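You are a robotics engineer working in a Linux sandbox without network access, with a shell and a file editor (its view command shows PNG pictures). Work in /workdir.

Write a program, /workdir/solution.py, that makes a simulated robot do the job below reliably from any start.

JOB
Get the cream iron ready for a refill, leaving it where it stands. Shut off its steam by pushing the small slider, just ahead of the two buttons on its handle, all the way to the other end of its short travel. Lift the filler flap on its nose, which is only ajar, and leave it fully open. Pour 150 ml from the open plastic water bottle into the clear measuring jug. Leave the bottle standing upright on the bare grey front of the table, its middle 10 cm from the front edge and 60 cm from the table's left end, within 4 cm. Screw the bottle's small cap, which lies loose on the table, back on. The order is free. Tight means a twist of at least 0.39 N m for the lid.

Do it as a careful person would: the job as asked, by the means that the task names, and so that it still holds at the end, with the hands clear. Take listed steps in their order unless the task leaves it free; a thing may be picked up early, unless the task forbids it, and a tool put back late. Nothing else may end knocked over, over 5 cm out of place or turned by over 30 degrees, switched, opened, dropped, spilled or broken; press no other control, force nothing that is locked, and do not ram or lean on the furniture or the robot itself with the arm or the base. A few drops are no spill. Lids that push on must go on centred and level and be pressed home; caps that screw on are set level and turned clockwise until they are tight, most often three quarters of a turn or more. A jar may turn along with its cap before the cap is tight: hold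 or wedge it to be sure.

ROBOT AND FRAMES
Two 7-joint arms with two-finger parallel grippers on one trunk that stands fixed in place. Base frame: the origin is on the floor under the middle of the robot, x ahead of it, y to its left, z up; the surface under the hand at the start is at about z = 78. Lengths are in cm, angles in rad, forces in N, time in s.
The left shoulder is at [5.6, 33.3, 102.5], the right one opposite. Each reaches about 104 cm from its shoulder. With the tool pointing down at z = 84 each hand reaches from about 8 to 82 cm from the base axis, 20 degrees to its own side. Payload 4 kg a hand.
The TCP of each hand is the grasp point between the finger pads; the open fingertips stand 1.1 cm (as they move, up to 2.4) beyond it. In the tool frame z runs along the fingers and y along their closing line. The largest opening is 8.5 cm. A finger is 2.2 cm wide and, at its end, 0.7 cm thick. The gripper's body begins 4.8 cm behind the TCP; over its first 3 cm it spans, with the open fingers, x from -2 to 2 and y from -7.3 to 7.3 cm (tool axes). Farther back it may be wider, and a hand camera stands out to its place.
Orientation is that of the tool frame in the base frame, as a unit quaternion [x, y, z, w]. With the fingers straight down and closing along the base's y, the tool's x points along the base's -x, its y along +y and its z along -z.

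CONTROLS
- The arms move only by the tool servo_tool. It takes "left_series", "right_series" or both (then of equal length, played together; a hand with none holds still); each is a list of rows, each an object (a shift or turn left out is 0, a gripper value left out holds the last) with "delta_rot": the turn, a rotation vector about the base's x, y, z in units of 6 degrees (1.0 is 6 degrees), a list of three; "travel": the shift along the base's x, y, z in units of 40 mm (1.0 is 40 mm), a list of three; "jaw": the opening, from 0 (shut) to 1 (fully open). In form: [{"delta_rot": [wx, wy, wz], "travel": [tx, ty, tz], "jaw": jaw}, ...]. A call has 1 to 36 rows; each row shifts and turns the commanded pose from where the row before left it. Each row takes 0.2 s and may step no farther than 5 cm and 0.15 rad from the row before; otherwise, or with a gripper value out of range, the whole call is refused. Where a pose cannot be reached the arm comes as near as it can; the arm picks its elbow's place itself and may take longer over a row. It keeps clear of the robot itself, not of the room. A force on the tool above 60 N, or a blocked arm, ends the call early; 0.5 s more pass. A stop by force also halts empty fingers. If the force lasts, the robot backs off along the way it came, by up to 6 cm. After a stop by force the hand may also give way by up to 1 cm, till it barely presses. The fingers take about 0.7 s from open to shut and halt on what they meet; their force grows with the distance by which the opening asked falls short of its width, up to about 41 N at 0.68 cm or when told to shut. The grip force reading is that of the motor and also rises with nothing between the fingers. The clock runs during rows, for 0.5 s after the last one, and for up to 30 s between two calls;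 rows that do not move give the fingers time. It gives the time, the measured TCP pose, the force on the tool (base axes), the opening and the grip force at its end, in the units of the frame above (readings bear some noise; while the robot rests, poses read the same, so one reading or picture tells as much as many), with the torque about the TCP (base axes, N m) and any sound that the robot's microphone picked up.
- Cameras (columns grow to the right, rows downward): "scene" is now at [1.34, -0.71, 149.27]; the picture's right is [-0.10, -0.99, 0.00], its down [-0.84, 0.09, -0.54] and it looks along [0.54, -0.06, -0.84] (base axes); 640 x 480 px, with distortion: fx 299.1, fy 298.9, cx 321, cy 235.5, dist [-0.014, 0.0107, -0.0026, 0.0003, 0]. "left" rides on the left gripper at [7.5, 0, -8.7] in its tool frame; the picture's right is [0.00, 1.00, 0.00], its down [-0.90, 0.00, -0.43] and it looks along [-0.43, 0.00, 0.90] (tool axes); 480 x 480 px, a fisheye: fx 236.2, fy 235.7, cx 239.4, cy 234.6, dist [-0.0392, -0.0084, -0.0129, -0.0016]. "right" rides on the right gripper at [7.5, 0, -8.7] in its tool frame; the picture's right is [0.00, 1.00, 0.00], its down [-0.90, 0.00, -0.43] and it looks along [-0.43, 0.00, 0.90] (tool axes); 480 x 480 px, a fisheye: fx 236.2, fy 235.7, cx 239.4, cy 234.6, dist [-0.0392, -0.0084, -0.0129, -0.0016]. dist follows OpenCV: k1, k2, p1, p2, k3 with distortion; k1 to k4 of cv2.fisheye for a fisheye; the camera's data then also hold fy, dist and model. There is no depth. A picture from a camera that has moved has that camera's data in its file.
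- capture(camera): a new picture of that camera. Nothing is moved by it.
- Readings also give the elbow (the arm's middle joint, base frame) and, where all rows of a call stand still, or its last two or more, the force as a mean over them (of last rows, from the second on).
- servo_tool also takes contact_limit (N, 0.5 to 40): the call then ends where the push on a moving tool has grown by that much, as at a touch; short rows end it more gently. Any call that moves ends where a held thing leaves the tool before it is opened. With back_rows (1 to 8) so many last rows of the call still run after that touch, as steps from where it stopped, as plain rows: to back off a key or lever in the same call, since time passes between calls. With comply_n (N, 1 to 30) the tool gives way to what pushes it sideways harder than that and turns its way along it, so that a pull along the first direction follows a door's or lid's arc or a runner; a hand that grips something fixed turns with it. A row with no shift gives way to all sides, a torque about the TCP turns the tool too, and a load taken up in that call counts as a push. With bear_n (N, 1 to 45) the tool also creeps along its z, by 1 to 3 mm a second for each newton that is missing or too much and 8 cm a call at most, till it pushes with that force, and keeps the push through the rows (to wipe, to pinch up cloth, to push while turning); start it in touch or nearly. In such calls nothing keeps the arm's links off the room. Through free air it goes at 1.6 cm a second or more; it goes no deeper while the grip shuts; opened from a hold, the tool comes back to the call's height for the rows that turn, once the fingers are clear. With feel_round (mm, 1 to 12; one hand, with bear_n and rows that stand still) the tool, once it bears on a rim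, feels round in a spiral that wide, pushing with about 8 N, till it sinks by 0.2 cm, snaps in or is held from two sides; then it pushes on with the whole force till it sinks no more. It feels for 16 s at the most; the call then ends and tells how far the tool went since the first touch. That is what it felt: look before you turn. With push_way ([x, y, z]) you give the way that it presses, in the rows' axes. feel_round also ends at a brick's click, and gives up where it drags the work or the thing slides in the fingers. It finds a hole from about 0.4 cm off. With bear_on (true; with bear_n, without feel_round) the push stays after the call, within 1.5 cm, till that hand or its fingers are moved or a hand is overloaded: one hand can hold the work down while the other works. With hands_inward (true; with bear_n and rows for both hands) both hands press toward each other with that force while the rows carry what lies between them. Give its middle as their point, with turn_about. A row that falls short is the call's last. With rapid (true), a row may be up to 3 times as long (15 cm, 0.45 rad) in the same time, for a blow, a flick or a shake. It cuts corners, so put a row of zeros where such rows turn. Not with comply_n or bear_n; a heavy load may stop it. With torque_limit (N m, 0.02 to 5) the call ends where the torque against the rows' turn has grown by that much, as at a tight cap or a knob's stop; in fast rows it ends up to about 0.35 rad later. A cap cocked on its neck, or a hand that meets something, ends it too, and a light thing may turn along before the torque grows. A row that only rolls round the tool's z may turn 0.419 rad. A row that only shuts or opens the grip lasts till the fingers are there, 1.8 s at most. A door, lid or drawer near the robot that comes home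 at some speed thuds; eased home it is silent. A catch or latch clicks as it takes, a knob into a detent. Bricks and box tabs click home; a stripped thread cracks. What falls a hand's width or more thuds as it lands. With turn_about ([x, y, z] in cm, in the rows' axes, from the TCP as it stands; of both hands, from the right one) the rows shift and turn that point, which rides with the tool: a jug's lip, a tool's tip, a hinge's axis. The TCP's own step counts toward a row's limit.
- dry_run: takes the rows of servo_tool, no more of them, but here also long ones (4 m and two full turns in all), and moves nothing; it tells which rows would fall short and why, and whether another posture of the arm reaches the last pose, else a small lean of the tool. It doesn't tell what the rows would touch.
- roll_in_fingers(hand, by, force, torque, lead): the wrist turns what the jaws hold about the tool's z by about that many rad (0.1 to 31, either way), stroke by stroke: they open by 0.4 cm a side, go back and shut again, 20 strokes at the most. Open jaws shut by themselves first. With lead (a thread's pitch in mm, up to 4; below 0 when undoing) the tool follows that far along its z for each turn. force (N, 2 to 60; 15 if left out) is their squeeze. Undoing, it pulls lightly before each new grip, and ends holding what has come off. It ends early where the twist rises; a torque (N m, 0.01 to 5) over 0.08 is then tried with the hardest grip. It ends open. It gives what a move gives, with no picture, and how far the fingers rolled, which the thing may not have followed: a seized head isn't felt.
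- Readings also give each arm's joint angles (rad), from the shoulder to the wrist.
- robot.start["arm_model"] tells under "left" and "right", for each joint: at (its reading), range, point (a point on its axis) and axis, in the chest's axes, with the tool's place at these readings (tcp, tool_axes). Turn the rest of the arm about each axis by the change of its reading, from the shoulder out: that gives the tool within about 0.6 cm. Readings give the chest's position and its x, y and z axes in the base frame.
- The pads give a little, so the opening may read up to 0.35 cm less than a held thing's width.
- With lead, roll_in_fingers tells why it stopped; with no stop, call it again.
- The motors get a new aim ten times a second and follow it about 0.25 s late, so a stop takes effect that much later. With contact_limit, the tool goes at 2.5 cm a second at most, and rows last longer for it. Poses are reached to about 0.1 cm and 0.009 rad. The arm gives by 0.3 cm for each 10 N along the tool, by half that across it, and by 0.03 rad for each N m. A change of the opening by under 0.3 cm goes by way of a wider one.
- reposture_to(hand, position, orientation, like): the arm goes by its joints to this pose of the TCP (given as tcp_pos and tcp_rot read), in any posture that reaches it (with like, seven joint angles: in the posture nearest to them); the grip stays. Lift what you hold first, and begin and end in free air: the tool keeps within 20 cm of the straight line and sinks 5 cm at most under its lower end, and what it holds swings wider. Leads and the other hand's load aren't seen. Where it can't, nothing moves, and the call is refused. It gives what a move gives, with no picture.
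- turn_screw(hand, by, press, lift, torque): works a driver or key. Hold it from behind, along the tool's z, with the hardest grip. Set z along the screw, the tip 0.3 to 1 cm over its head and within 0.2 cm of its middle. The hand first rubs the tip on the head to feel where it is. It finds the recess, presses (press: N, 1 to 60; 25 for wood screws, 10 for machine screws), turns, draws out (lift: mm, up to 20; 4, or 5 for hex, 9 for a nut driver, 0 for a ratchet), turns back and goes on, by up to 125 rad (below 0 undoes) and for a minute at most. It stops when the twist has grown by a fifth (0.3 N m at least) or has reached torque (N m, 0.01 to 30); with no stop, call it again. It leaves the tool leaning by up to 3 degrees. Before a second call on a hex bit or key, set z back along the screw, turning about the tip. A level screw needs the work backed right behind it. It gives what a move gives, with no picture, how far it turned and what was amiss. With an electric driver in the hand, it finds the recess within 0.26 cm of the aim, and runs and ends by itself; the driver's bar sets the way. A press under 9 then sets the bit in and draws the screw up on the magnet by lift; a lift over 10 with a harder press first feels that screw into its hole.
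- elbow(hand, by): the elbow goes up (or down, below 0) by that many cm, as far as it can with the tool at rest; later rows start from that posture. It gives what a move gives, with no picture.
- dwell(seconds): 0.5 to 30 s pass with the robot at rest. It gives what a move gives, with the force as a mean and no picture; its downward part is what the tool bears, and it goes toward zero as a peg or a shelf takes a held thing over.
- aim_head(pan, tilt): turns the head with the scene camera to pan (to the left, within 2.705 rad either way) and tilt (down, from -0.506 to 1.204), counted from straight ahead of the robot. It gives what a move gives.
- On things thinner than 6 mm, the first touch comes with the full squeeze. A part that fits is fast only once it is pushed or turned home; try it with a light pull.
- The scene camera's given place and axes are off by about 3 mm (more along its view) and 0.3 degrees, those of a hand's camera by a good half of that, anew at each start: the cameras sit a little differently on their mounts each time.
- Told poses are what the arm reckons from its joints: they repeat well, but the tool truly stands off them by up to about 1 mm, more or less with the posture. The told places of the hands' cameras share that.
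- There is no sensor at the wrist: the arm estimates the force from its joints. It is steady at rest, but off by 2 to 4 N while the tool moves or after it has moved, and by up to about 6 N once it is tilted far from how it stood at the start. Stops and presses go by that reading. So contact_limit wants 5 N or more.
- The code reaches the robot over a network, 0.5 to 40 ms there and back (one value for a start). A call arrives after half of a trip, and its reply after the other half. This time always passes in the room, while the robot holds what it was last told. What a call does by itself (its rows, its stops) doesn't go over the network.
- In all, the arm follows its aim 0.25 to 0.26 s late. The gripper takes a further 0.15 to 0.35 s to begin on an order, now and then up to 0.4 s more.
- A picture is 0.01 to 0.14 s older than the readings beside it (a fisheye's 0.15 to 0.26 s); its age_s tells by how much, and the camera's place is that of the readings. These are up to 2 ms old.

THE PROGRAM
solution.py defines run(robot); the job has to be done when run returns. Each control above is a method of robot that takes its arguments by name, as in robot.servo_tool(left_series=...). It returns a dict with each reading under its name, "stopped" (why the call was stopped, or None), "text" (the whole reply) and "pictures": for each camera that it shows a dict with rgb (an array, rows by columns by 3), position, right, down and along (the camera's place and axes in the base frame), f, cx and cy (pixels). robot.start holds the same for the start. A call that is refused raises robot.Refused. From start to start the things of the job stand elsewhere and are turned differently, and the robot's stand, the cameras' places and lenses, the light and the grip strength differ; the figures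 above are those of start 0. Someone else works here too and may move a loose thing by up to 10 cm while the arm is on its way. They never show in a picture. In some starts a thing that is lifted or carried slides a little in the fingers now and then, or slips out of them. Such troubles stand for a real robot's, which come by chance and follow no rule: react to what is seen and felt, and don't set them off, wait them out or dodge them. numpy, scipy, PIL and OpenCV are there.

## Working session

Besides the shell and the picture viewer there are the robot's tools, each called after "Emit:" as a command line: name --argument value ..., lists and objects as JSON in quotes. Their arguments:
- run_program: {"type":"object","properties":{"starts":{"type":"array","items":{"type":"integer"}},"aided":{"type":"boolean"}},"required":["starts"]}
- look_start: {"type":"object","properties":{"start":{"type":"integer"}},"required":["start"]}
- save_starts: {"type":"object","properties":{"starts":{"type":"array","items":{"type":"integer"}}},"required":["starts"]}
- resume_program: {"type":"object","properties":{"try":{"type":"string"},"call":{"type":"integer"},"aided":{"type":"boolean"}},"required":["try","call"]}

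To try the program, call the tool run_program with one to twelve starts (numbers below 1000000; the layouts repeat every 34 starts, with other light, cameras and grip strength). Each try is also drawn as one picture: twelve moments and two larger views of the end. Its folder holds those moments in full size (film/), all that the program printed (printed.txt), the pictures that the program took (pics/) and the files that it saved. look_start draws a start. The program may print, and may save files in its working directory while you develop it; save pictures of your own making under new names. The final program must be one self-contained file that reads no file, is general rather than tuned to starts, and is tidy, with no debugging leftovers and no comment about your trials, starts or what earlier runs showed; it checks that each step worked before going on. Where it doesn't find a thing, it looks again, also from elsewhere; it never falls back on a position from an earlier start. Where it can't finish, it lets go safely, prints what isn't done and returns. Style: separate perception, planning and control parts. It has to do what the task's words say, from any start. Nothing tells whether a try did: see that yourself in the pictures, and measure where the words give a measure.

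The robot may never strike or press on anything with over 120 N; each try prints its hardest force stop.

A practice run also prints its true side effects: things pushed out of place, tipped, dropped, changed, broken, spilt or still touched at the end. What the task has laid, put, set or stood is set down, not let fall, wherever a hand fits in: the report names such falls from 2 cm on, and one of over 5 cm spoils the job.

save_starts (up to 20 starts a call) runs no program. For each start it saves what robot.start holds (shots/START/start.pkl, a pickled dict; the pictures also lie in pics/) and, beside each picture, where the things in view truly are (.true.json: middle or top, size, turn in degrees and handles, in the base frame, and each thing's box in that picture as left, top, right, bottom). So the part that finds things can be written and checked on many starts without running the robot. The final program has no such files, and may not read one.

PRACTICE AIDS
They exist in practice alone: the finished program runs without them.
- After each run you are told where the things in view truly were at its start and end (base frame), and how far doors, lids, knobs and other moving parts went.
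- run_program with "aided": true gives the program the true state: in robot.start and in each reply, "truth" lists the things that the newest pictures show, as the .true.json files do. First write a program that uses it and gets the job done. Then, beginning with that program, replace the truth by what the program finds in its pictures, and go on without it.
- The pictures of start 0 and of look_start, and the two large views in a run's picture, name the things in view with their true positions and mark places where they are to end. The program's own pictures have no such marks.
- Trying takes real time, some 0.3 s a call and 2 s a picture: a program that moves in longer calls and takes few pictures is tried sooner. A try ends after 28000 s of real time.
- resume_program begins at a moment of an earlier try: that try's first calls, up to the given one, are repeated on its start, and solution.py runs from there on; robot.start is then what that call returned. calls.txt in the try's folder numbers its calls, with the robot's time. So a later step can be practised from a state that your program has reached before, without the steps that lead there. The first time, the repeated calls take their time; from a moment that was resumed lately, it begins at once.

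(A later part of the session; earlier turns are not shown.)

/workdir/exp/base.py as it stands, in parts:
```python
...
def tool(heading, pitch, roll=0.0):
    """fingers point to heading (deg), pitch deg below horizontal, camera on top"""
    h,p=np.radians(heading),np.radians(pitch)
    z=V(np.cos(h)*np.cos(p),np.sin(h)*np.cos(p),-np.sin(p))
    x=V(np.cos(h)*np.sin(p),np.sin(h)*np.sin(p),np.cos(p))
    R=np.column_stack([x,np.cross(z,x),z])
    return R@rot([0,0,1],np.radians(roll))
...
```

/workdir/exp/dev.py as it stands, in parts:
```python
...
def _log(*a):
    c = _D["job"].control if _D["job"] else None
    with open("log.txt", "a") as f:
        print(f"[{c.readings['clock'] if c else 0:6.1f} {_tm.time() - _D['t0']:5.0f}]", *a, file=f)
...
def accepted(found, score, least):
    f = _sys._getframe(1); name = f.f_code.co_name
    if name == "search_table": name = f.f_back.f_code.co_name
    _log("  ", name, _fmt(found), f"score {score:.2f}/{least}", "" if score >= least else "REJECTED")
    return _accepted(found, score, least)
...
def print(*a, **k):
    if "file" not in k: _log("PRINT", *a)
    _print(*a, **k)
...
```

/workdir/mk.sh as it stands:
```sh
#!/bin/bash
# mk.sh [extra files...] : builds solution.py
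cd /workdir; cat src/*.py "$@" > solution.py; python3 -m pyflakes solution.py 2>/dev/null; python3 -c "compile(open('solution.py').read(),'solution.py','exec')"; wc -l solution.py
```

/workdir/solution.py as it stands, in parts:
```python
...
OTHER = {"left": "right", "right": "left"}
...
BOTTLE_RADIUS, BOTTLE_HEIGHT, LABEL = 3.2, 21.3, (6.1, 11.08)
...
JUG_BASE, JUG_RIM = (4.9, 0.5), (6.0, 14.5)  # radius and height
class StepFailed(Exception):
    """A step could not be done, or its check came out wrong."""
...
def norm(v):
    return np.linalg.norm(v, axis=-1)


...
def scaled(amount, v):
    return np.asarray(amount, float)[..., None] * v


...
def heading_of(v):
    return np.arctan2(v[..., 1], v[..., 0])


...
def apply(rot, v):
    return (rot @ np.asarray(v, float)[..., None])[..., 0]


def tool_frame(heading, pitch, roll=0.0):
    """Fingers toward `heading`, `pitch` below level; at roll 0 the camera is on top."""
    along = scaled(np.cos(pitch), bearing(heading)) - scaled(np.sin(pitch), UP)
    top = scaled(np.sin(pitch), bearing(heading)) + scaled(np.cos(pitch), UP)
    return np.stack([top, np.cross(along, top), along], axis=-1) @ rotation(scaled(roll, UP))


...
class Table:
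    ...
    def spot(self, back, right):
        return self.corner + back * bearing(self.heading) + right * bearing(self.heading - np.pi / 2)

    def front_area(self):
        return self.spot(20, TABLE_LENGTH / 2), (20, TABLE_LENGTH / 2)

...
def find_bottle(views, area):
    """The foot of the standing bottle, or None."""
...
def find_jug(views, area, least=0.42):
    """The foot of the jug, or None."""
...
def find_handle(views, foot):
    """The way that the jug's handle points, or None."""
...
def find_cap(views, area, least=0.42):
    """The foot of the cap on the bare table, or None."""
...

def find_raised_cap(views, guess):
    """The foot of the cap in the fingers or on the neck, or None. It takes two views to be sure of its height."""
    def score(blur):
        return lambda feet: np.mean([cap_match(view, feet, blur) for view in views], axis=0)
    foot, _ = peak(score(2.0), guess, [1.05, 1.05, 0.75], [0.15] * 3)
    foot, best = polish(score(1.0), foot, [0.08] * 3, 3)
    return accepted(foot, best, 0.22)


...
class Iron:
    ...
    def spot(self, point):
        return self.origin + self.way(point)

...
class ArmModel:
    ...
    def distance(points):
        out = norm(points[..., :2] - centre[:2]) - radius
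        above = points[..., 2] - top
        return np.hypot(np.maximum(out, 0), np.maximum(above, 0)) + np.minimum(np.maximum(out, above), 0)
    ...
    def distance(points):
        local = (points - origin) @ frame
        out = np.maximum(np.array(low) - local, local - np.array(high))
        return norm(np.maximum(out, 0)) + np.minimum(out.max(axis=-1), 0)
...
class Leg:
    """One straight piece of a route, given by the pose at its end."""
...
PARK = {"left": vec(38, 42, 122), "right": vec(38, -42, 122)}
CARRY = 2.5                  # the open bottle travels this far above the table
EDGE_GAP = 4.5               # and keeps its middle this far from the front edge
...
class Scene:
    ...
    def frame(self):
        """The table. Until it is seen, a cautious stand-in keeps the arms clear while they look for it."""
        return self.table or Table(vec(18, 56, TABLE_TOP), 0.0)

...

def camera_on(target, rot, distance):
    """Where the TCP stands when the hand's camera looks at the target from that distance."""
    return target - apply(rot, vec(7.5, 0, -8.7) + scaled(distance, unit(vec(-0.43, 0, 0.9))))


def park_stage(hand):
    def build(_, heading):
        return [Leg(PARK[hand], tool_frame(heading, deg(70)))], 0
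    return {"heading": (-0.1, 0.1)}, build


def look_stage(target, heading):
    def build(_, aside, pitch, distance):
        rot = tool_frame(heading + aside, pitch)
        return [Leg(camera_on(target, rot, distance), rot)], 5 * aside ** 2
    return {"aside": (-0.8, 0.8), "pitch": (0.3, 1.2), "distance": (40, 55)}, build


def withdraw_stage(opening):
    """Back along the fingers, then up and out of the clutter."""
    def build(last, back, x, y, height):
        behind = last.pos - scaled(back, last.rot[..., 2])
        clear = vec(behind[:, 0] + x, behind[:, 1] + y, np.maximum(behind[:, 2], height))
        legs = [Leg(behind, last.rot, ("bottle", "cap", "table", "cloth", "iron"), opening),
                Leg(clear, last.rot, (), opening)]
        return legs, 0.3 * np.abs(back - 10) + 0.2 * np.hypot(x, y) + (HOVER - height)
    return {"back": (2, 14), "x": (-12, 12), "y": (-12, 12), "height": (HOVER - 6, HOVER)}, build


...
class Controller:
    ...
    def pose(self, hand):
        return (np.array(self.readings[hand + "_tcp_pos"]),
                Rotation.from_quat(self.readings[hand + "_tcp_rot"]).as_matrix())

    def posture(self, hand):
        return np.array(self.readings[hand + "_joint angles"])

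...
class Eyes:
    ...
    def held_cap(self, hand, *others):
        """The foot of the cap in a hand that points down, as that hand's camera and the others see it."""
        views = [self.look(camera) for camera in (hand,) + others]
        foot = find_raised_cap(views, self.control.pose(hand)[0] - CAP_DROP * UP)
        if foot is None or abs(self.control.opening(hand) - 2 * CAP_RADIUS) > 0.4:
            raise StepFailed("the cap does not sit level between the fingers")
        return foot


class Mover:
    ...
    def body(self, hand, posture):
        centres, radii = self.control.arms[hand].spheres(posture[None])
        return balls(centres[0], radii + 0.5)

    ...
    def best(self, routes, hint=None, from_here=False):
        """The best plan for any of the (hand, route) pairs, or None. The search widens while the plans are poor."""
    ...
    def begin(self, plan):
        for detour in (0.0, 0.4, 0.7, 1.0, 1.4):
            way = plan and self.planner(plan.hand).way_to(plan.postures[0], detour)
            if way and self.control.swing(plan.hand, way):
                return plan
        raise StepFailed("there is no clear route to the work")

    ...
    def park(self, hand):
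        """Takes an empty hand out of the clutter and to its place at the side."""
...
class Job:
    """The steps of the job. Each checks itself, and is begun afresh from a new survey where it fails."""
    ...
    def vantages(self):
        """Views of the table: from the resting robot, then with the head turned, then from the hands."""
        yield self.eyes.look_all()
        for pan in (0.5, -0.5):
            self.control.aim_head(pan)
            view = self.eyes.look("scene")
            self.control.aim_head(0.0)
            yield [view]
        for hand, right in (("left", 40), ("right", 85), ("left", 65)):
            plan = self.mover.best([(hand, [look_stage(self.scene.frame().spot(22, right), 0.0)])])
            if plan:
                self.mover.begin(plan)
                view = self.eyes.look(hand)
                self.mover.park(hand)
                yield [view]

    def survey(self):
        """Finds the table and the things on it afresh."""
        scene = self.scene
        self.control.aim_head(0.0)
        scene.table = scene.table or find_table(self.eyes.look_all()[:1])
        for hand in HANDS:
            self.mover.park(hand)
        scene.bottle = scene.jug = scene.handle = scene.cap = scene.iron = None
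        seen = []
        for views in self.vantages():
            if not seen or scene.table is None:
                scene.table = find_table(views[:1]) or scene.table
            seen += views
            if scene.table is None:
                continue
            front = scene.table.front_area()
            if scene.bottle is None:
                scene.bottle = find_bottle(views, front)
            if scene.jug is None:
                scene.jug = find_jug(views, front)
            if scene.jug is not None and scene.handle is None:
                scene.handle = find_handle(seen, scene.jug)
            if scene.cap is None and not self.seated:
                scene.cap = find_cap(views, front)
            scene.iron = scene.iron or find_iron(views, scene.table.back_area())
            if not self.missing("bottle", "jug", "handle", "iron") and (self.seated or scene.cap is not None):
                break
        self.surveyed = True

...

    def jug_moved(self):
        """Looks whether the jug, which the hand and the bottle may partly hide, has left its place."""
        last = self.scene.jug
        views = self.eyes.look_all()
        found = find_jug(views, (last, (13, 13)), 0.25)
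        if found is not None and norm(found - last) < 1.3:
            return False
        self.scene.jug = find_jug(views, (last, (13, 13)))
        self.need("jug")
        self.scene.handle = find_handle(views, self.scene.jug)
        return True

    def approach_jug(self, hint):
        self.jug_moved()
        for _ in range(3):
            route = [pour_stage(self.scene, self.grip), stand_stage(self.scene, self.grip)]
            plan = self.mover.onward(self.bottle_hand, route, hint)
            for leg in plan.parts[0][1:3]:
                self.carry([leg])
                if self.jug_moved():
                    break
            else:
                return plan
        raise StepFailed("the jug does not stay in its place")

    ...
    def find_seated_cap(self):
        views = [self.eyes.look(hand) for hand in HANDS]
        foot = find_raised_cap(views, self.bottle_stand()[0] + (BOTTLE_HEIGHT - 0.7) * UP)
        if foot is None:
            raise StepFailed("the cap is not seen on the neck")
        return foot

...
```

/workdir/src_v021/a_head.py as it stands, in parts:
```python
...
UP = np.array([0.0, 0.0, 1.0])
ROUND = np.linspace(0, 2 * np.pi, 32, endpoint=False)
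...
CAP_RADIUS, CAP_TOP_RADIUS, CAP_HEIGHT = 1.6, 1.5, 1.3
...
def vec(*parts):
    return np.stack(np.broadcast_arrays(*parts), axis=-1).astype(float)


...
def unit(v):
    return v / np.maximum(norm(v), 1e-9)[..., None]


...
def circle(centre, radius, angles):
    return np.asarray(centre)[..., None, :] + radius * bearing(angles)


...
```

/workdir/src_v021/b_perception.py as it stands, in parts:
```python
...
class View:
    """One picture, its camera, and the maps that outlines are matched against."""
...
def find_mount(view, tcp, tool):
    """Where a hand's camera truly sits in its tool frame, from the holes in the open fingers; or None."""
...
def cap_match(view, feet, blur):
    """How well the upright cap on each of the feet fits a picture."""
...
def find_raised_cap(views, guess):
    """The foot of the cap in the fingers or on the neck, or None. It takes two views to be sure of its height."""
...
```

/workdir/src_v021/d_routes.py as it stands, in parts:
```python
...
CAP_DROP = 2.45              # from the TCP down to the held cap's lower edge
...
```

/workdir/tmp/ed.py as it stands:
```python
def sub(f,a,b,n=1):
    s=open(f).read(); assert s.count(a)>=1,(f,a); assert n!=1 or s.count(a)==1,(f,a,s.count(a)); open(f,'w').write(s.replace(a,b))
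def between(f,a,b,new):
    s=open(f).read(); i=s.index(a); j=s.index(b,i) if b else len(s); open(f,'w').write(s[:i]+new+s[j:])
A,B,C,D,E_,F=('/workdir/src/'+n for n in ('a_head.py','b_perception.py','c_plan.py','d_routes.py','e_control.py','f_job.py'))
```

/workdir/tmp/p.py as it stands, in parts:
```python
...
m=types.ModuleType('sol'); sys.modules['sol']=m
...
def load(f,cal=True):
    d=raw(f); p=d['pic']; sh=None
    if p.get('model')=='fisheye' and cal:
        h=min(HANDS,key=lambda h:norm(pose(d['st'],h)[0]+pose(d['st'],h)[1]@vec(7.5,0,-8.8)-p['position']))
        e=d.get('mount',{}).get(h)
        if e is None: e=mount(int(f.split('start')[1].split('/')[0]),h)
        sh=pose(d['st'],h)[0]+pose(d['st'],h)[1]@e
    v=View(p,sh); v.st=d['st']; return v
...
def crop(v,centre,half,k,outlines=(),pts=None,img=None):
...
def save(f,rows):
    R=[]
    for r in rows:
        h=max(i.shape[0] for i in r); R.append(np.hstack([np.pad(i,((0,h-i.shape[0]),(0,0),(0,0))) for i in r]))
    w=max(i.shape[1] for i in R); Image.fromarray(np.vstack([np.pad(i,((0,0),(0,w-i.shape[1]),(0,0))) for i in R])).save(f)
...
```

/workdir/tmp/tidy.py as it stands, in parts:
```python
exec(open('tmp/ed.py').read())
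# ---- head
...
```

View /workdir/tmp/retry.png

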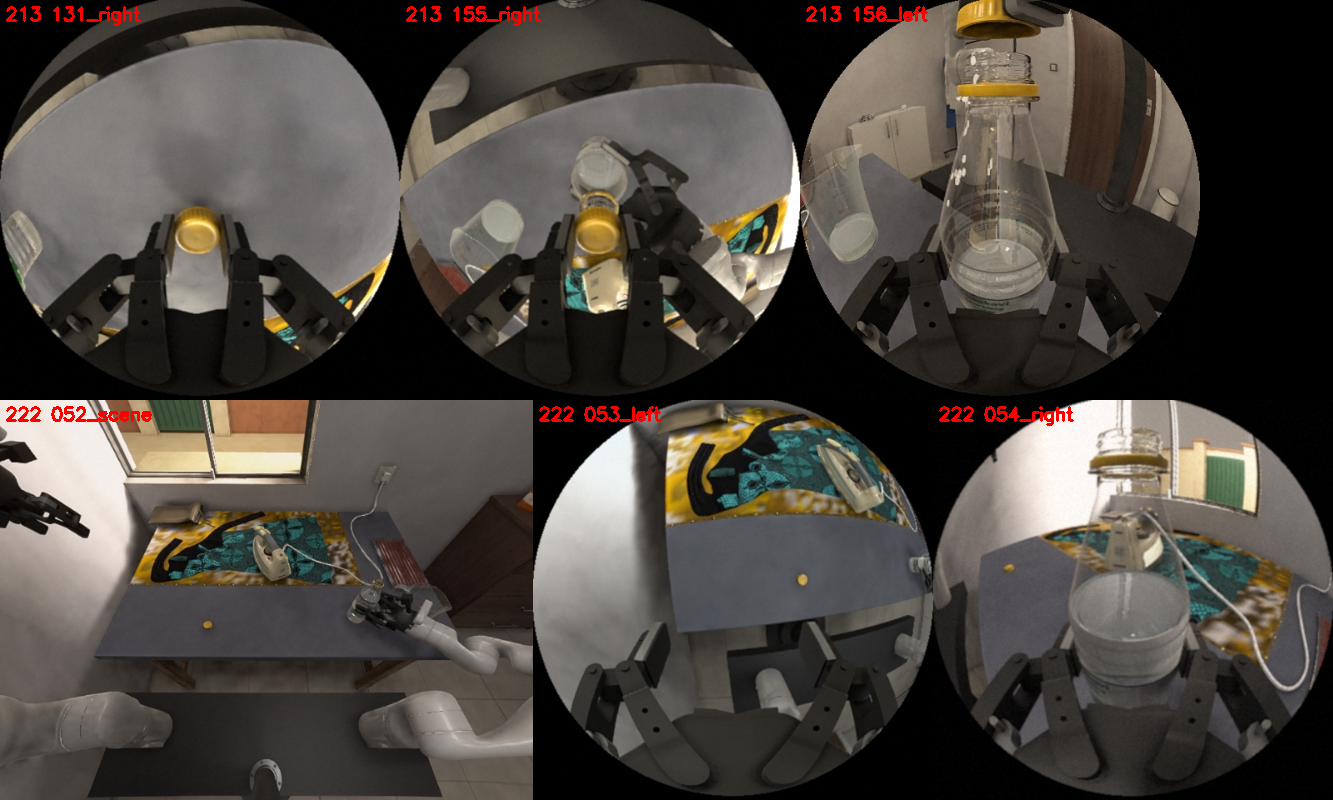

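```bash
cd /workdir && cat > tmp/c213.py <<'EOF'
exec(open('/workdir/tmp/p.py').read())
def ld(s,n,run='021'):
    f=f'/workdir/runs/{run}_start{s}/pics/{n}'; j=json.load(open(f+'.json')); j['rgb']=cv2.imread(f+'.png')[...,::-1]; return View(j)
def tcp_of(v):
    ax=np.column_stack([vec(0,1,0),unit(vec(-0.9,0,-0.43)),unit(vec(-0.43,0,0.9))]); tool=v.axes@ax.T
    return v.pos-tool@vec(7.5,0,-8.75),tool
def cal(v,ref):
    mt=find_mount(ref,*tcp_of(ref)); t,R=tcp_of(v); v.pos=t+R@mt; return t
A,B=ld(213,'155_right'),ld(213,'156_left')
t=cal(A,ld(213,'118_right')); cal(B,ld(213,'139_left'))
m.accepted=lambda f,s,l:(f,round(s,2))
for vs in ([A,B],[A],[B]):
    f,s=find_raised_cap(vs,t-CAP_DROP*UP); print(f-t,s,[cap_match(v,f[None],1.0) for v in (A,B)])
f,s=find_raised_cap([A,B],t-CAP_DROP*UP)
save('/workdir/tmp/c213.png',[[crop(v,f,80,4,pts=np.vstack([circle(f,CAP_RADIUS,ROUND),circle(f+CAP_HEIGHT*UP,CAP_TOP_RADIUS,ROUND)])) for v in (A,B)]])
EOF
python3 tmp/c213.py; grep -h -A1 "held_cap<seat_cap" runs/01[23789]_start*/log.txt | grep -c . ; grep -h -A2 "_left held_cap<seat_cap\|_right held_cap<seat_cap" runs/01[23789]_start*/log.txt | grep find_raised | sed 's/.*score //' | sort | head -12 | tr '\n' ' '; grep -h -A1 "held_cap<pick_cap" runs/01[23789]_start*/log.txt | grep find_raised | sed 's/.*score //' | sort | head -12 | tr '\n' ' ';  grep -h -A2 "find_seated_cap" runs/01[23789]_start*/log.txt | grep find_raised | sed 's/.*score //' | sort | head -12 | tr '\n' ' '; echo; grep -h "servo_.* w [23]\.[0-9]* " runs/01[89]_start*/log.txt | sed 's/.* w \([0-9.]*\) .*/\1/' | sort -n | uniq -c | awk '{printf "%s:%s ",$2,$1}'
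```

```text
[ 0.11 -0.06 -2.32] 0.23 [array([0.2]), array([0.27])]
[ 0.34 -0.04 -2.98] 0.36 [array([0.36]), array([0.04])]
[ 0.11 -0.19 -2.26] 0.31 [array([0.11]), array([0.31])]
139
0.27/0.22  0.30/0.22  0.33/0.22  0.34/0.22  0.35/0.22  0.36/0.22  0.37/0.22  0.37/0.22  0.39/0.22  0.40/0.22  0.40/0.22  0.40/0.22  0.38/0.22  0.39/0.22  0.40/0.22  0.47/0.22  0.48/0.22  0.48/0.22  0.49/0.22  0.50/0.22  0.50/0.22  0.53/0.22  0.53/0.22  0.55/0.22  0.39/0.22  0.43/0.22  0.44/0.22  0.44/0.22  0.44/0.22  0.45/0.22  0.45/0.22  0.46/0.22  0.46/0.22  0.46/0.22  0.46/0.22  0.46/0.22  
3.09:3 3.12:136 3.13:68 3.15:25 3.16:60 3.17:20 
```

View /workdir/tmp/c213.png

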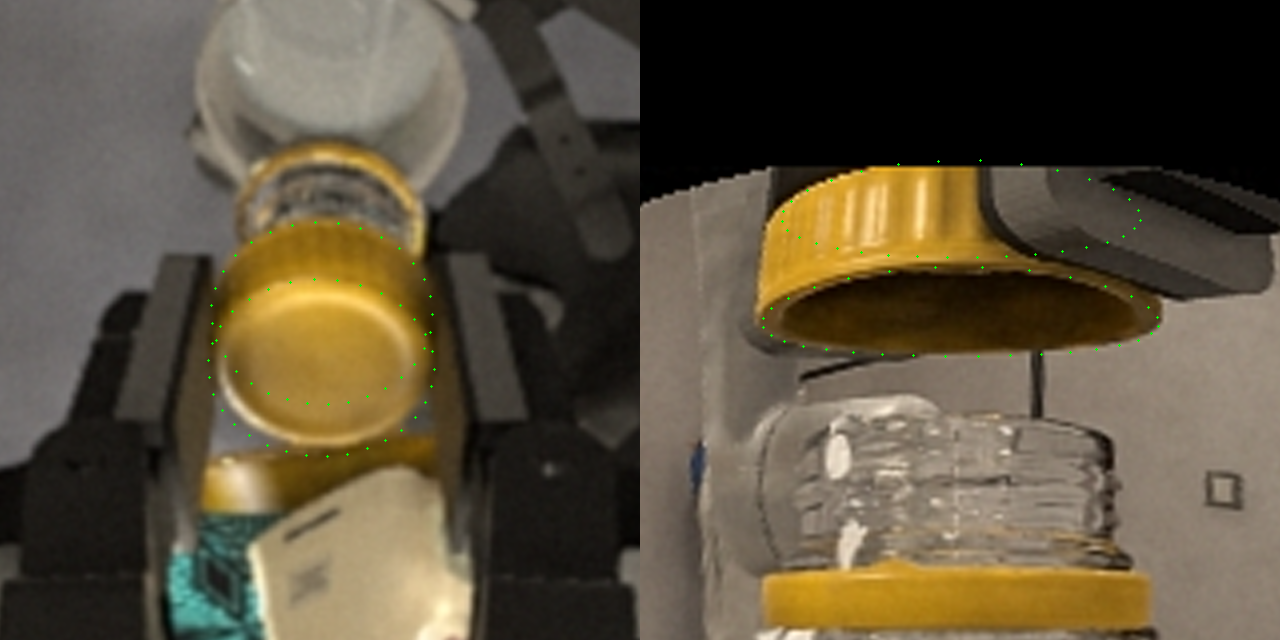

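```bash
cd /workdir && python3 - <<'EOF'
exec(open('tmp/ed.py').read())
sub(B,'def find_raised_cap(views, guess):','def find_raised_cap(views, guess, least):')
sub(B,'return accepted(foot, best, 0.22)','return accepted(foot, best, least)')
sub(F,'find_raised_cap(views, self.control.pose(hand)[0] - CAP_DROP * UP)','find_raised_cap(views, self.control.pose(hand)[0] - CAP_DROP * UP, 0.15)')
sub(F,'(BOTTLE_HEIGHT - 0.7) * UP)','(BOTTLE_HEIGHT - 0.7) * UP, 0.22)')
between(D,'def camera_on(','def park_stage','''def camera_on(target, rot, distance):
    """Where the TCP stands when the hand's camera looks at the target from that distance."""
    return target - apply(rot, CAMERA_PLACE + scaled(distance, CAMERA_AXIS))


''')
sub(D,'''CARRY = 2.5 ''','''CAMERA_PLACE, CAMERA_AXIS = vec(7.5, 0, -8.7), unit(vec(-0.43, 0, 0.9))    # in the tool frame
CARRY = 2.5 ''')
between(D,'def look_stage(','def withdraw_stage','''def look_stage(target, heading, screen):
    """A place to look at the target from, with a cost where the obstacle `screen` nears the line of sight."""
    def build(_, aside, pitch, distance):
        rot = tool_frame(heading + aside, pitch)
        sight = target - scaled(np.outer(distance, np.linspace(0, 1, 11)), apply(rot, CAMERA_AXIS)[:, None])
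        hidden = np.maximum(0, JUG_RIM[0] - screen(sight).min(axis=1))
        return [Leg(camera_on(target, rot, distance), rot)], 5 * aside ** 2 + 3 * hidden
    return {"aside": (-1.0, 1.0), "pitch": (0.3, 1.3), "distance": (40, 55)}, build


''')
between(F,'''            plan = self.mover.best([(hand, [look_stage(''','''    def survey(self):''','''            views = self.look_out(hand, self.scene.frame().spot(22, right))
            if views:
                yield views

    def look_out(self, hand, target):
        """Takes an empty hand out to look past the other arm at the target, and back; gives its view, if any."""
        screen = self.mover.body(OTHER[hand], self.control.posture(OTHER[hand]))
        heading = heading_of(target - self.control.arms[hand].shoulder)
        plan = self.mover.best([(hand, [look_stage(target, heading, screen)])])
        if plan is None:
            return []
        self.mover.begin(plan)
        view = self.eyes.look(hand)
        self.mover.park(hand)
        return [view]

''')
between(F,'    def jug_moved(self):','    def approach_jug','''    def jug_moved(self):
        """Looks whether the jug has left its place. Where the arm hides it, the free hand goes to look."""
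        last, views = self.scene.jug, []
        for look in (self.eyes.look_all, partial(self.look_out, OTHER[self.bottle_hand], last)):
            views += look()
            found = find_jug(views, (last, (13, 13)), 0.25)
            if found is not None and norm(found - last) < 1.3:
                return False
            found = find_jug(views, (last, (13, 13)))
            if found is not None:
                self.scene.jug, self.scene.handle = found, find_handle(views, found)
                return True
        raise StepFailed("the jug is not seen")

''')
EOF
cat > exp/hide.py <<'EOF'

# ---- dev only: the first look at the jug shows nothing on some calls, and the survey goes through all its vantages once
_jm = Job.jug_moved; _H = {"n": 0, "s": 0}
def _jm2(self):
    _H["n"] += 1
    if _H["n"] in (3, 4):
        real = self.eyes.look_all
        def blind():
            views = real()[:1]; views[0].rgb = np.full_like(views[0].rgb, 100); return views
        self.eyes.look_all = blind; _log("FAULT hide jug")
        try: return _jm(self)
        finally: del self.eyes.look_all
    return _jm(self)
Job.jug_moved = _jm2
_sv = Job.survey
def _sv2(self):
    _sv(self); _H["s"] += 1
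    if _H["s"] == 1:
        _log("FAULT all vantages")
        for views in self.vantages(): _log("VANT", find_bottle(views, self.scene.table.front_area()), find_jug(views, self.scene.table.front_area()), find_cap(views, self.scene.table.front_area()))
Job.survey = _sv2
EOF
./mk.sh; awk 'length>120{print FILENAME":"FNR}' src/*.py; python3 tmp/lint.py | grep -v "^unused [a-z]* [a-z_]* [0-9]*$" | grep -v "set()"; ./mk.sh exp/dev.py exp/hide.py
```

```text
2001 solution.py
undefined side top
undefined y top
undefined z top
undefined t top
consts differ []
2124 solution.py
```

Emit:
run_program --starts '[222,213,200,211,216,223]' --aided true

```text
start 222: the program ran to its end; ended at 454 s after 270 calls; force stops 0; side effects: none; picture: runs/022_start222/film.png
truly, at the start (base frame, cm): iron's filler flap middle [84.1, 3.9, 88.7], turned to 20.0 degrees (shut 0.0, open 100.0); water bottle middle [44.4, -22.2, 88.6], turned -76.0 degrees; measuring jug middle [43.4, -53.2, 85.2], turned 50.0 degrees; bare front of the table top [42.0, -6.0, 78.0], turned -90.0 degrees; lid middle [39.0, 22.0, 78.6], turned -90.0 degrees
truly, at the end (base frame, cm): iron's steam slider middle [80.8, 2.3, 91.2], slid to -0.0 (shut 0.0, open 0.8); iron's filler flap middle [83.6, 3.7, 92.2], turned to 100.0 degrees (shut 0.0, open 100.0); water bottle middle [36.2, 1.7, 88.6], turned -20.0 degrees; measuring jug middle [43.4, -53.2, 85.2], turned 50.0 degrees; bare front of the table top [42.0, -6.0, 78.0], turned -90.0 degrees
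truly, parts that move: iron's filler flap turns from 0 (shut) to 100 (open) degrees: 20 at the start, 19.7 to 100 on the way, 100 at the end; iron's steam slider slides from 0 (shut) to 8 (open) mm: 8 at the start, -0 to 8 on the way, -0 at the end; iron's heat dial turns from 0 (shut) to 270 (open) degrees: 0 at the start, 0 to 0 on the way, 0 at the end; iron's spray button slides from 0 (shut) to 3 (open) mm: -0 at the start, -0 to -0 on the way, -0 at the end; iron's steam burst button slides from 0 (shut) to 3 (open) mm: -0 at the start, -0 to -0 on the way, -0 at the end
Poured about 151 ml.
The job is done.

start 213: the program ran to its end; ended at 522 s after 346 calls; force stops 0; side effects: none; picture: runs/022_start213/film.png
truly, at the start (base frame, cm): iron's filler flap middle [79.1, -1.1, 88.7], turned to 20.0 degrees (shut 0.0, open 100.0); water bottle middle [46.1, 6.9, 88.6], turned 117.0 degrees; measuring jug middle [41.9, -28.9, 85.2], turned -5.0 degrees; bare front of the table top [37.0, -11.0, 78.0], turned -90.0 degrees; lid middle [34.0, 17.0, 78.6], turned -90.0 degrees; iron's steam burst button middle [71.8, -3.5, 91.7], slid to -0.0 (shut 0.0, open 0.3); iron's spray button middle [72.6, -5.3, 91.7], slid to -0.0 (shut 0.0, open 0.3); iron's heat dial middle [67.7, -6.5, 85.3], turned to 0.0 degrees (shut 0.0, open 270.0); steam iron middle [70.0, -5.5, 85.1], turned 26.0 degrees; dress's turned-over shoulder flap middle [59.0, 35.7, 78.5], its own corners [[56.6, 37.9, 78.5], [57.6, 33.0, 78.4], [61.3, 33.2, 78.2], [59.8, 38.9, 78.2]], 100% lying open; dress's near shoulder ruffle middle [66.1, 27.9, 78.7], its own corners [[58.4, 31.0, 78.4], [62.8, 26.4, 78.2], [71.8, 23.2, 78.2], [67.9, 30.5, 78.4]], 100% lying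 open
truly, at the end (base frame, cm): iron's steam slider middle [75.8, -2.6, 91.2], slid to -0.0 (shut 0.0, open 0.8); iron's filler flap middle [78.6, -1.3, 92.1], turned to 100.0 degrees (shut 0.0, open 100.0); water bottle middle [32.0, -4.3, 88.6], turned 101.0 degrees; measuring jug middle [41.9, -28.9, 85.2], turned -5.0 degrees; bare front of the table top [37.0, -11.0, 78.0], turned -90.0 degrees; lid middle [32.0, -4.3, 99.0], turned 0.0 degrees
truly, parts that move: iron's filler flap turns from 0 (shut) to 100 (open) degrees: 20 at the start, 19.8 to 100 on the way, 100 at the end; iron's steam burst button slides from 0 (shut) to 3 (open) mm: -0 at the start, -0 to -0 on the way, -0 at the end; iron's spray button slides from 0 (shut) to 3 (open) mm: -0 at the start, -0 to -0 on the way, -0 at the end; iron's heat dial turns from 0 (shut) to 270 (open) degrees: 0 at the start, 0 to 0 on the way, 0 at the end; iron's steam slider slides from 0 (shut) to 8 (open) mm: 8 at the start, -0 to 8 on the way, -0 at the end
While pouring the water: the jug is not seen.
While pouring the water: the jug is not seen.
Poured about 151 ml.
The job is done.

start 200: the program ran to its end; ended at 563 s after 327 calls; force stops 0; side effects: none; picture: runs/022_start200/film.png
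truly, at the start (base frame, cm): iron's filler flap middle [79.1, 8.9, 88.7], turned to 20.0 degrees (shut 0.0, open 100.0); water bottle middle [25.5, 30.1, 88.6], turned -40.0 degrees; measuring jug middle [31.3, -27.4, 85.2], turned 23.0 degrees; bare front of the table top [37.0, -1.0, 78.0], turned -90.0 degrees; lid middle [34.0, 27.0, 78.6], turned -90.0 degrees; dress's turned-over shoulder flap middle [59.0, 45.7, 78.5], its own corners [[56.6, 47.9, 78.5], [57.6, 43.0, 78.4], [61.3, 43.2, 78.2], [59.8, 48.9, 78.2]], 100% lying open; dress's near shoulder ruffle middle [66.1, 37.9, 78.7], its own corners [[58.4, 41.0, 78.4], [62.8, 36.4, 78.2], [71.8, 33.2, 78.2], [67.9, 40.5, 78.4]], 100% lying open; iron's heat dial middle [67.7, 3.5, 85.3], turned to 0.0 degrees (shut 0.0, open 270.0); iron's steam burst button middle [71.8, 6.5, 91.7], slid to -0.0 (shut 0.0, open 0.3); iron's spray button middle [72.6, 4.7, 91.7], slid to -0.0 (shut 0.0, open 0.3)
truly, at the end (base frame, cm): iron's steam slider middle [75.9, 7.3, 91.2], slid to -0.0 (shut 0.0, open 0.8); iron's filler flap middle [78.7, 8.7, 92.2], turned to 100.0 degrees (shut 0.0, open 100.0); water bottle middle [32.1, 5.5, 88.6], turned -64.0 degrees; measuring jug middle [31.3, -27.4, 85.2], turned 23.0 degrees; bare front of the table top [37.0, -1.0, 78.0], turned -90.0 degrees; lid middle [32.1, 5.5, 99.0], turned 4.0 degrees
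truly, parts that move: iron's filler flap turns from 0 (shut) to 100 (open) degrees: 20 at the start, 19.6 to 100 on the way, 100 at the end; iron's heat dial turns from 0 (shut) to 270 (open) degrees: 0 at the start, 0 to 0 on the way, 0 at the end; iron's steam burst button slides from 0 (shut) to 3 (open) mm: -0 at the start, -0 to -0 on the way, -0 at the end; iron's spray button slides from 0 (shut) to 3 (open) mm: -0 at the start, -0 to -0 on the way, -0 at the end; iron's steam slider slides from 0 (shut) to 8 (open) mm: 8 at the start, -0 to 8 on the way, -0 at the end
While pouring the water: the jug is not seen.
Poured about 148 ml.
The job is done.

start 211: the program ran to its end; ended at 473 s after 303 calls; force stops 0; side effects: none; picture: runs/022_start211/film.png
truly, at the start (base frame, cm): iron's steam slider middle [75.1, 2.0, 91.5], slid to 0.8 (shut 0.0, open 0.8); iron's filler flap middle [79.1, 3.9, 88.7], turned to 20.0 degrees (shut 0.0, open 100.0); water bottle middle [29.1, 32.4, 88.6], turned -108.0 degrees; measuring jug middle [31.8, -22.5, 85.2], turned 126.0 degrees; bare front of the table top [37.0, -6.0, 78.0], turned -90.0 degrees; lid middle [34.0, 22.0, 78.6], turned -90.0 degrees
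truly, at the end (base frame, cm): iron's steam slider middle [75.9, 2.4, 91.2], slid to -0.0 (shut 0.0, open 0.8); iron's filler flap middle [78.6, 3.7, 92.2], turned to 100.0 degrees (shut 0.0, open 100.0); water bottle middle [32.1, -1.1, 88.6], turned -64.0 degrees; measuring jug middle [31.8, -22.5, 85.2], turned 126.0 degrees; bare front of the table top [37.0, -6.0, 78.0], turned -90.0 degrees; lid middle [32.1, -1.1, 99.0], turned 7.0 degrees
truly, parts that move: iron's steam slider slides from 0 (shut) to 8 (open) mm: 8 at the start, -0 to 8 on the way, -0 at the end; iron's filler flap turns from 0 (shut) to 100 (open) degrees: 20 at the start, 19.7 to 100 on the way, 100 at the end; iron's steam burst button slides from 0 (shut) to 3 (open) mm: -0 at the start, -0 to -0 on the way, -0 at the end; iron's spray button slides from 0 (shut) to 3 (open) mm: -0 at the start, -0 to -0 on the way, -0 at the end; iron's heat dial turns from 0 (shut) to 270 (open) degrees: 0 at the start, 0 to 0 on the way, 0 at the end
While pouring the water: the jug is not seen.
Poured about 152 ml.
The job is done.

start 216: the program ran to its end; ended at 424 s after 242 calls; force stops 0; side effects: none; picture: runs/022_start216/film.png
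truly, at the start (base frame, cm): iron's filler flap middle [79.1, 3.9, 88.7], turned to 20.0 degrees (shut 0.0, open 100.0); water bottle middle [37.0, 31.0, 88.6], turned -173.0 degrees; measuring jug middle [36.9, -34.1, 85.2], turned -46.0 degrees; bare front of the table top [37.0, -6.0, 78.0], turned -90.0 degrees; iron's steam burst button middle [71.8, 1.5, 91.7], slid to -0.0 (shut 0.0, open 0.3); iron's spray button middle [72.6, -0.3, 91.7], slid to -0.0 (shut 0.0, open 0.3); iron's heat dial middle [67.7, -1.5, 85.3], turned to 0.0 degrees (shut 0.0, open 270.0); lid middle [34.0, 22.0, 78.6], turned -90.0 degrees; steam iron middle [70.0, -0.4, 85.1], turned 26.0 degrees
truly, at the end (base frame, cm): iron's steam slider middle [75.8, 2.3, 91.2], slid to -0.0 (shut 0.0, open 0.8); iron's filler flap middle [78.5, 3.6, 92.2], turned to 100.0 degrees (shut 0.0, open 100.0); water bottle middle [31.6, -0.2, 88.6], turned -126.0 degrees; measuring jug middle [36.9, -34.1, 85.2], turned -46.0 degrees; bare front of the table top [37.0, -6.0, 78.0], turned -90.0 degrees
truly, parts that move: iron's filler flap turns from 0 (shut) to 100 (open) degrees: 20 at the start, 19.8 to 100 on the way, 100 at the end; iron's steam burst button slides from 0 (shut) to 3 (open) mm: -0 at the start, -0 to -0 on the way, -0 at the end; iron's spray button slides from 0 (shut) to 3 (open) mm: -0 at the start, -0 to -0 on the way, -0 at the end; iron's heat dial turns from 0 (shut) to 270 (open) degrees: 0 at the start, 0 to 0 on the way, 0 at the end; iron's steam slider slides from 0 (shut) to 8 (open) mm: 8 at the start, -0 to 8 on the way, -0 at the end
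Poured about 148 ml.
The job is done.

start 223: the program ran to its end; ended at 482 s after 238 calls; force stops 0; side effects: water bottle tipped; spilled 388 ml or g; something was spilt; picture: runs/022_start223/film.png
truly, at the start (base frame, cm): iron's filler flap middle [84.1, 3.9, 88.7], turned to 20.0 degrees (shut 0.0, open 100.0); water bottle middle [52.4, 11.8, 88.6], turned -86.0 degrees; measuring jug middle [50.1, -11.3, 85.2], turned 96.0 degrees; bare front of the table top [42.0, -6.0, 78.0], turned -90.0 degrees; lid middle [39.0, 22.0, 78.6], turned -90.0 degrees; iron's steam burst button middle [76.8, 1.5, 91.7], slid to -0.0 (shut 0.0, open 0.3); iron's heat dial middle [72.7, -1.5, 85.3], turned to 0.0 degrees (shut 0.0, open 270.0); iron's spray button middle [77.6, -0.3, 91.7], slid to -0.0 (shut 0.0, open 0.3); steam iron middle [75.0, -0.5, 85.1], turned 26.0 degrees
truly, at the end (base frame, cm): iron's steam slider middle [80.9, 2.4, 91.2], slid to -0.0 (shut 0.0, open 0.8); iron's filler flap middle [83.7, 3.7, 92.2], turned to 100.0 degrees (shut 0.0, open 100.0); water bottle middle [34.1, -1.9, 81.1], turned -50.0 degrees; measuring jug middle [50.1, -11.3, 85.2], turned 96.0 degrees; bare front of the table top [42.0, -6.0, 78.0], turned -90.0 degrees; iron's heat dial middle [72.9, -1.5, 85.3], turned to 0.0 degrees (shut 0.0, open 270.0); lid middle [39.0, 22.0, 78.6], turned -90.0 degrees
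truly, parts that move: iron's filler flap turns from 0 (shut) to 100 (open) degrees: 20 at the start, 19.7 to 100 on the way, 100 at the end; iron's steam burst button slides from 0 (shut) to 3 (open) mm: -0 at the start, -0 to -0 on the way, -0 at the end; iron's heat dial turns from 0 (shut) to 270 (open) degrees: 0 at the start, 0 to 0 on the way, 0 at the end; iron's spray button slides from 0 (shut) to 3 (open) mm: -0 at the start, -0 to -0 on the way, -0 at the end; iron's steam slider slides from 0 (shut) to 8 (open) mm: 8 at the start, -0 to 8 on the way, -0 at the end
While pouring the water: the bottle is not seen between the fingers.
While letting go: the left hand did not arrive (stopped in row 3 (left hand): the force on the tool changed by as much as was asked; the commanded pose now lies on the row's line, as far along as the tool got).
While pouring the water: no arm can take the bottle.
While pouring the water: no arm can take the bottle.
While pouring the water: no arm can take the bottle.
While pouring the water: no arm can take the bottle.
While standing the bottle in its place: no arm can take the bottle.
While standing the bottle in its place: no arm can take the bottle.
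While standing the bottle in its place: no arm can take the bottle.
While standing the bottle in its place: no arm can take the bottle.
While standing the bottle in its place: no arm can take the bottle.
While screwing the cap on: the arms cannot hold the bottle and reach its neck.
While screwing the cap on: the arms cannot hold the bottle and reach its neck.
While screwing the cap on: the arms cannot hold the bottle and reach its neck.
While screwing the cap on: the arms cannot hold the bottle and reach its neck.
While screwing the cap on: the arms cannot hold the bottle and reach its neck.
While leaving the bottle in its place: no arm can take the bottle.
While leaving the bottle in its place: no arm can take the bottle.
While leaving the bottle in its place: no arm can take the bottle.
While leaving the bottle in its place: no arm can take the bottle.
While leaving the bottle in its place: no arm can take the bottle.
Not done: pouring the water; standing the bottle in its place; screwing the cap on; leaving the bottle in its place
```

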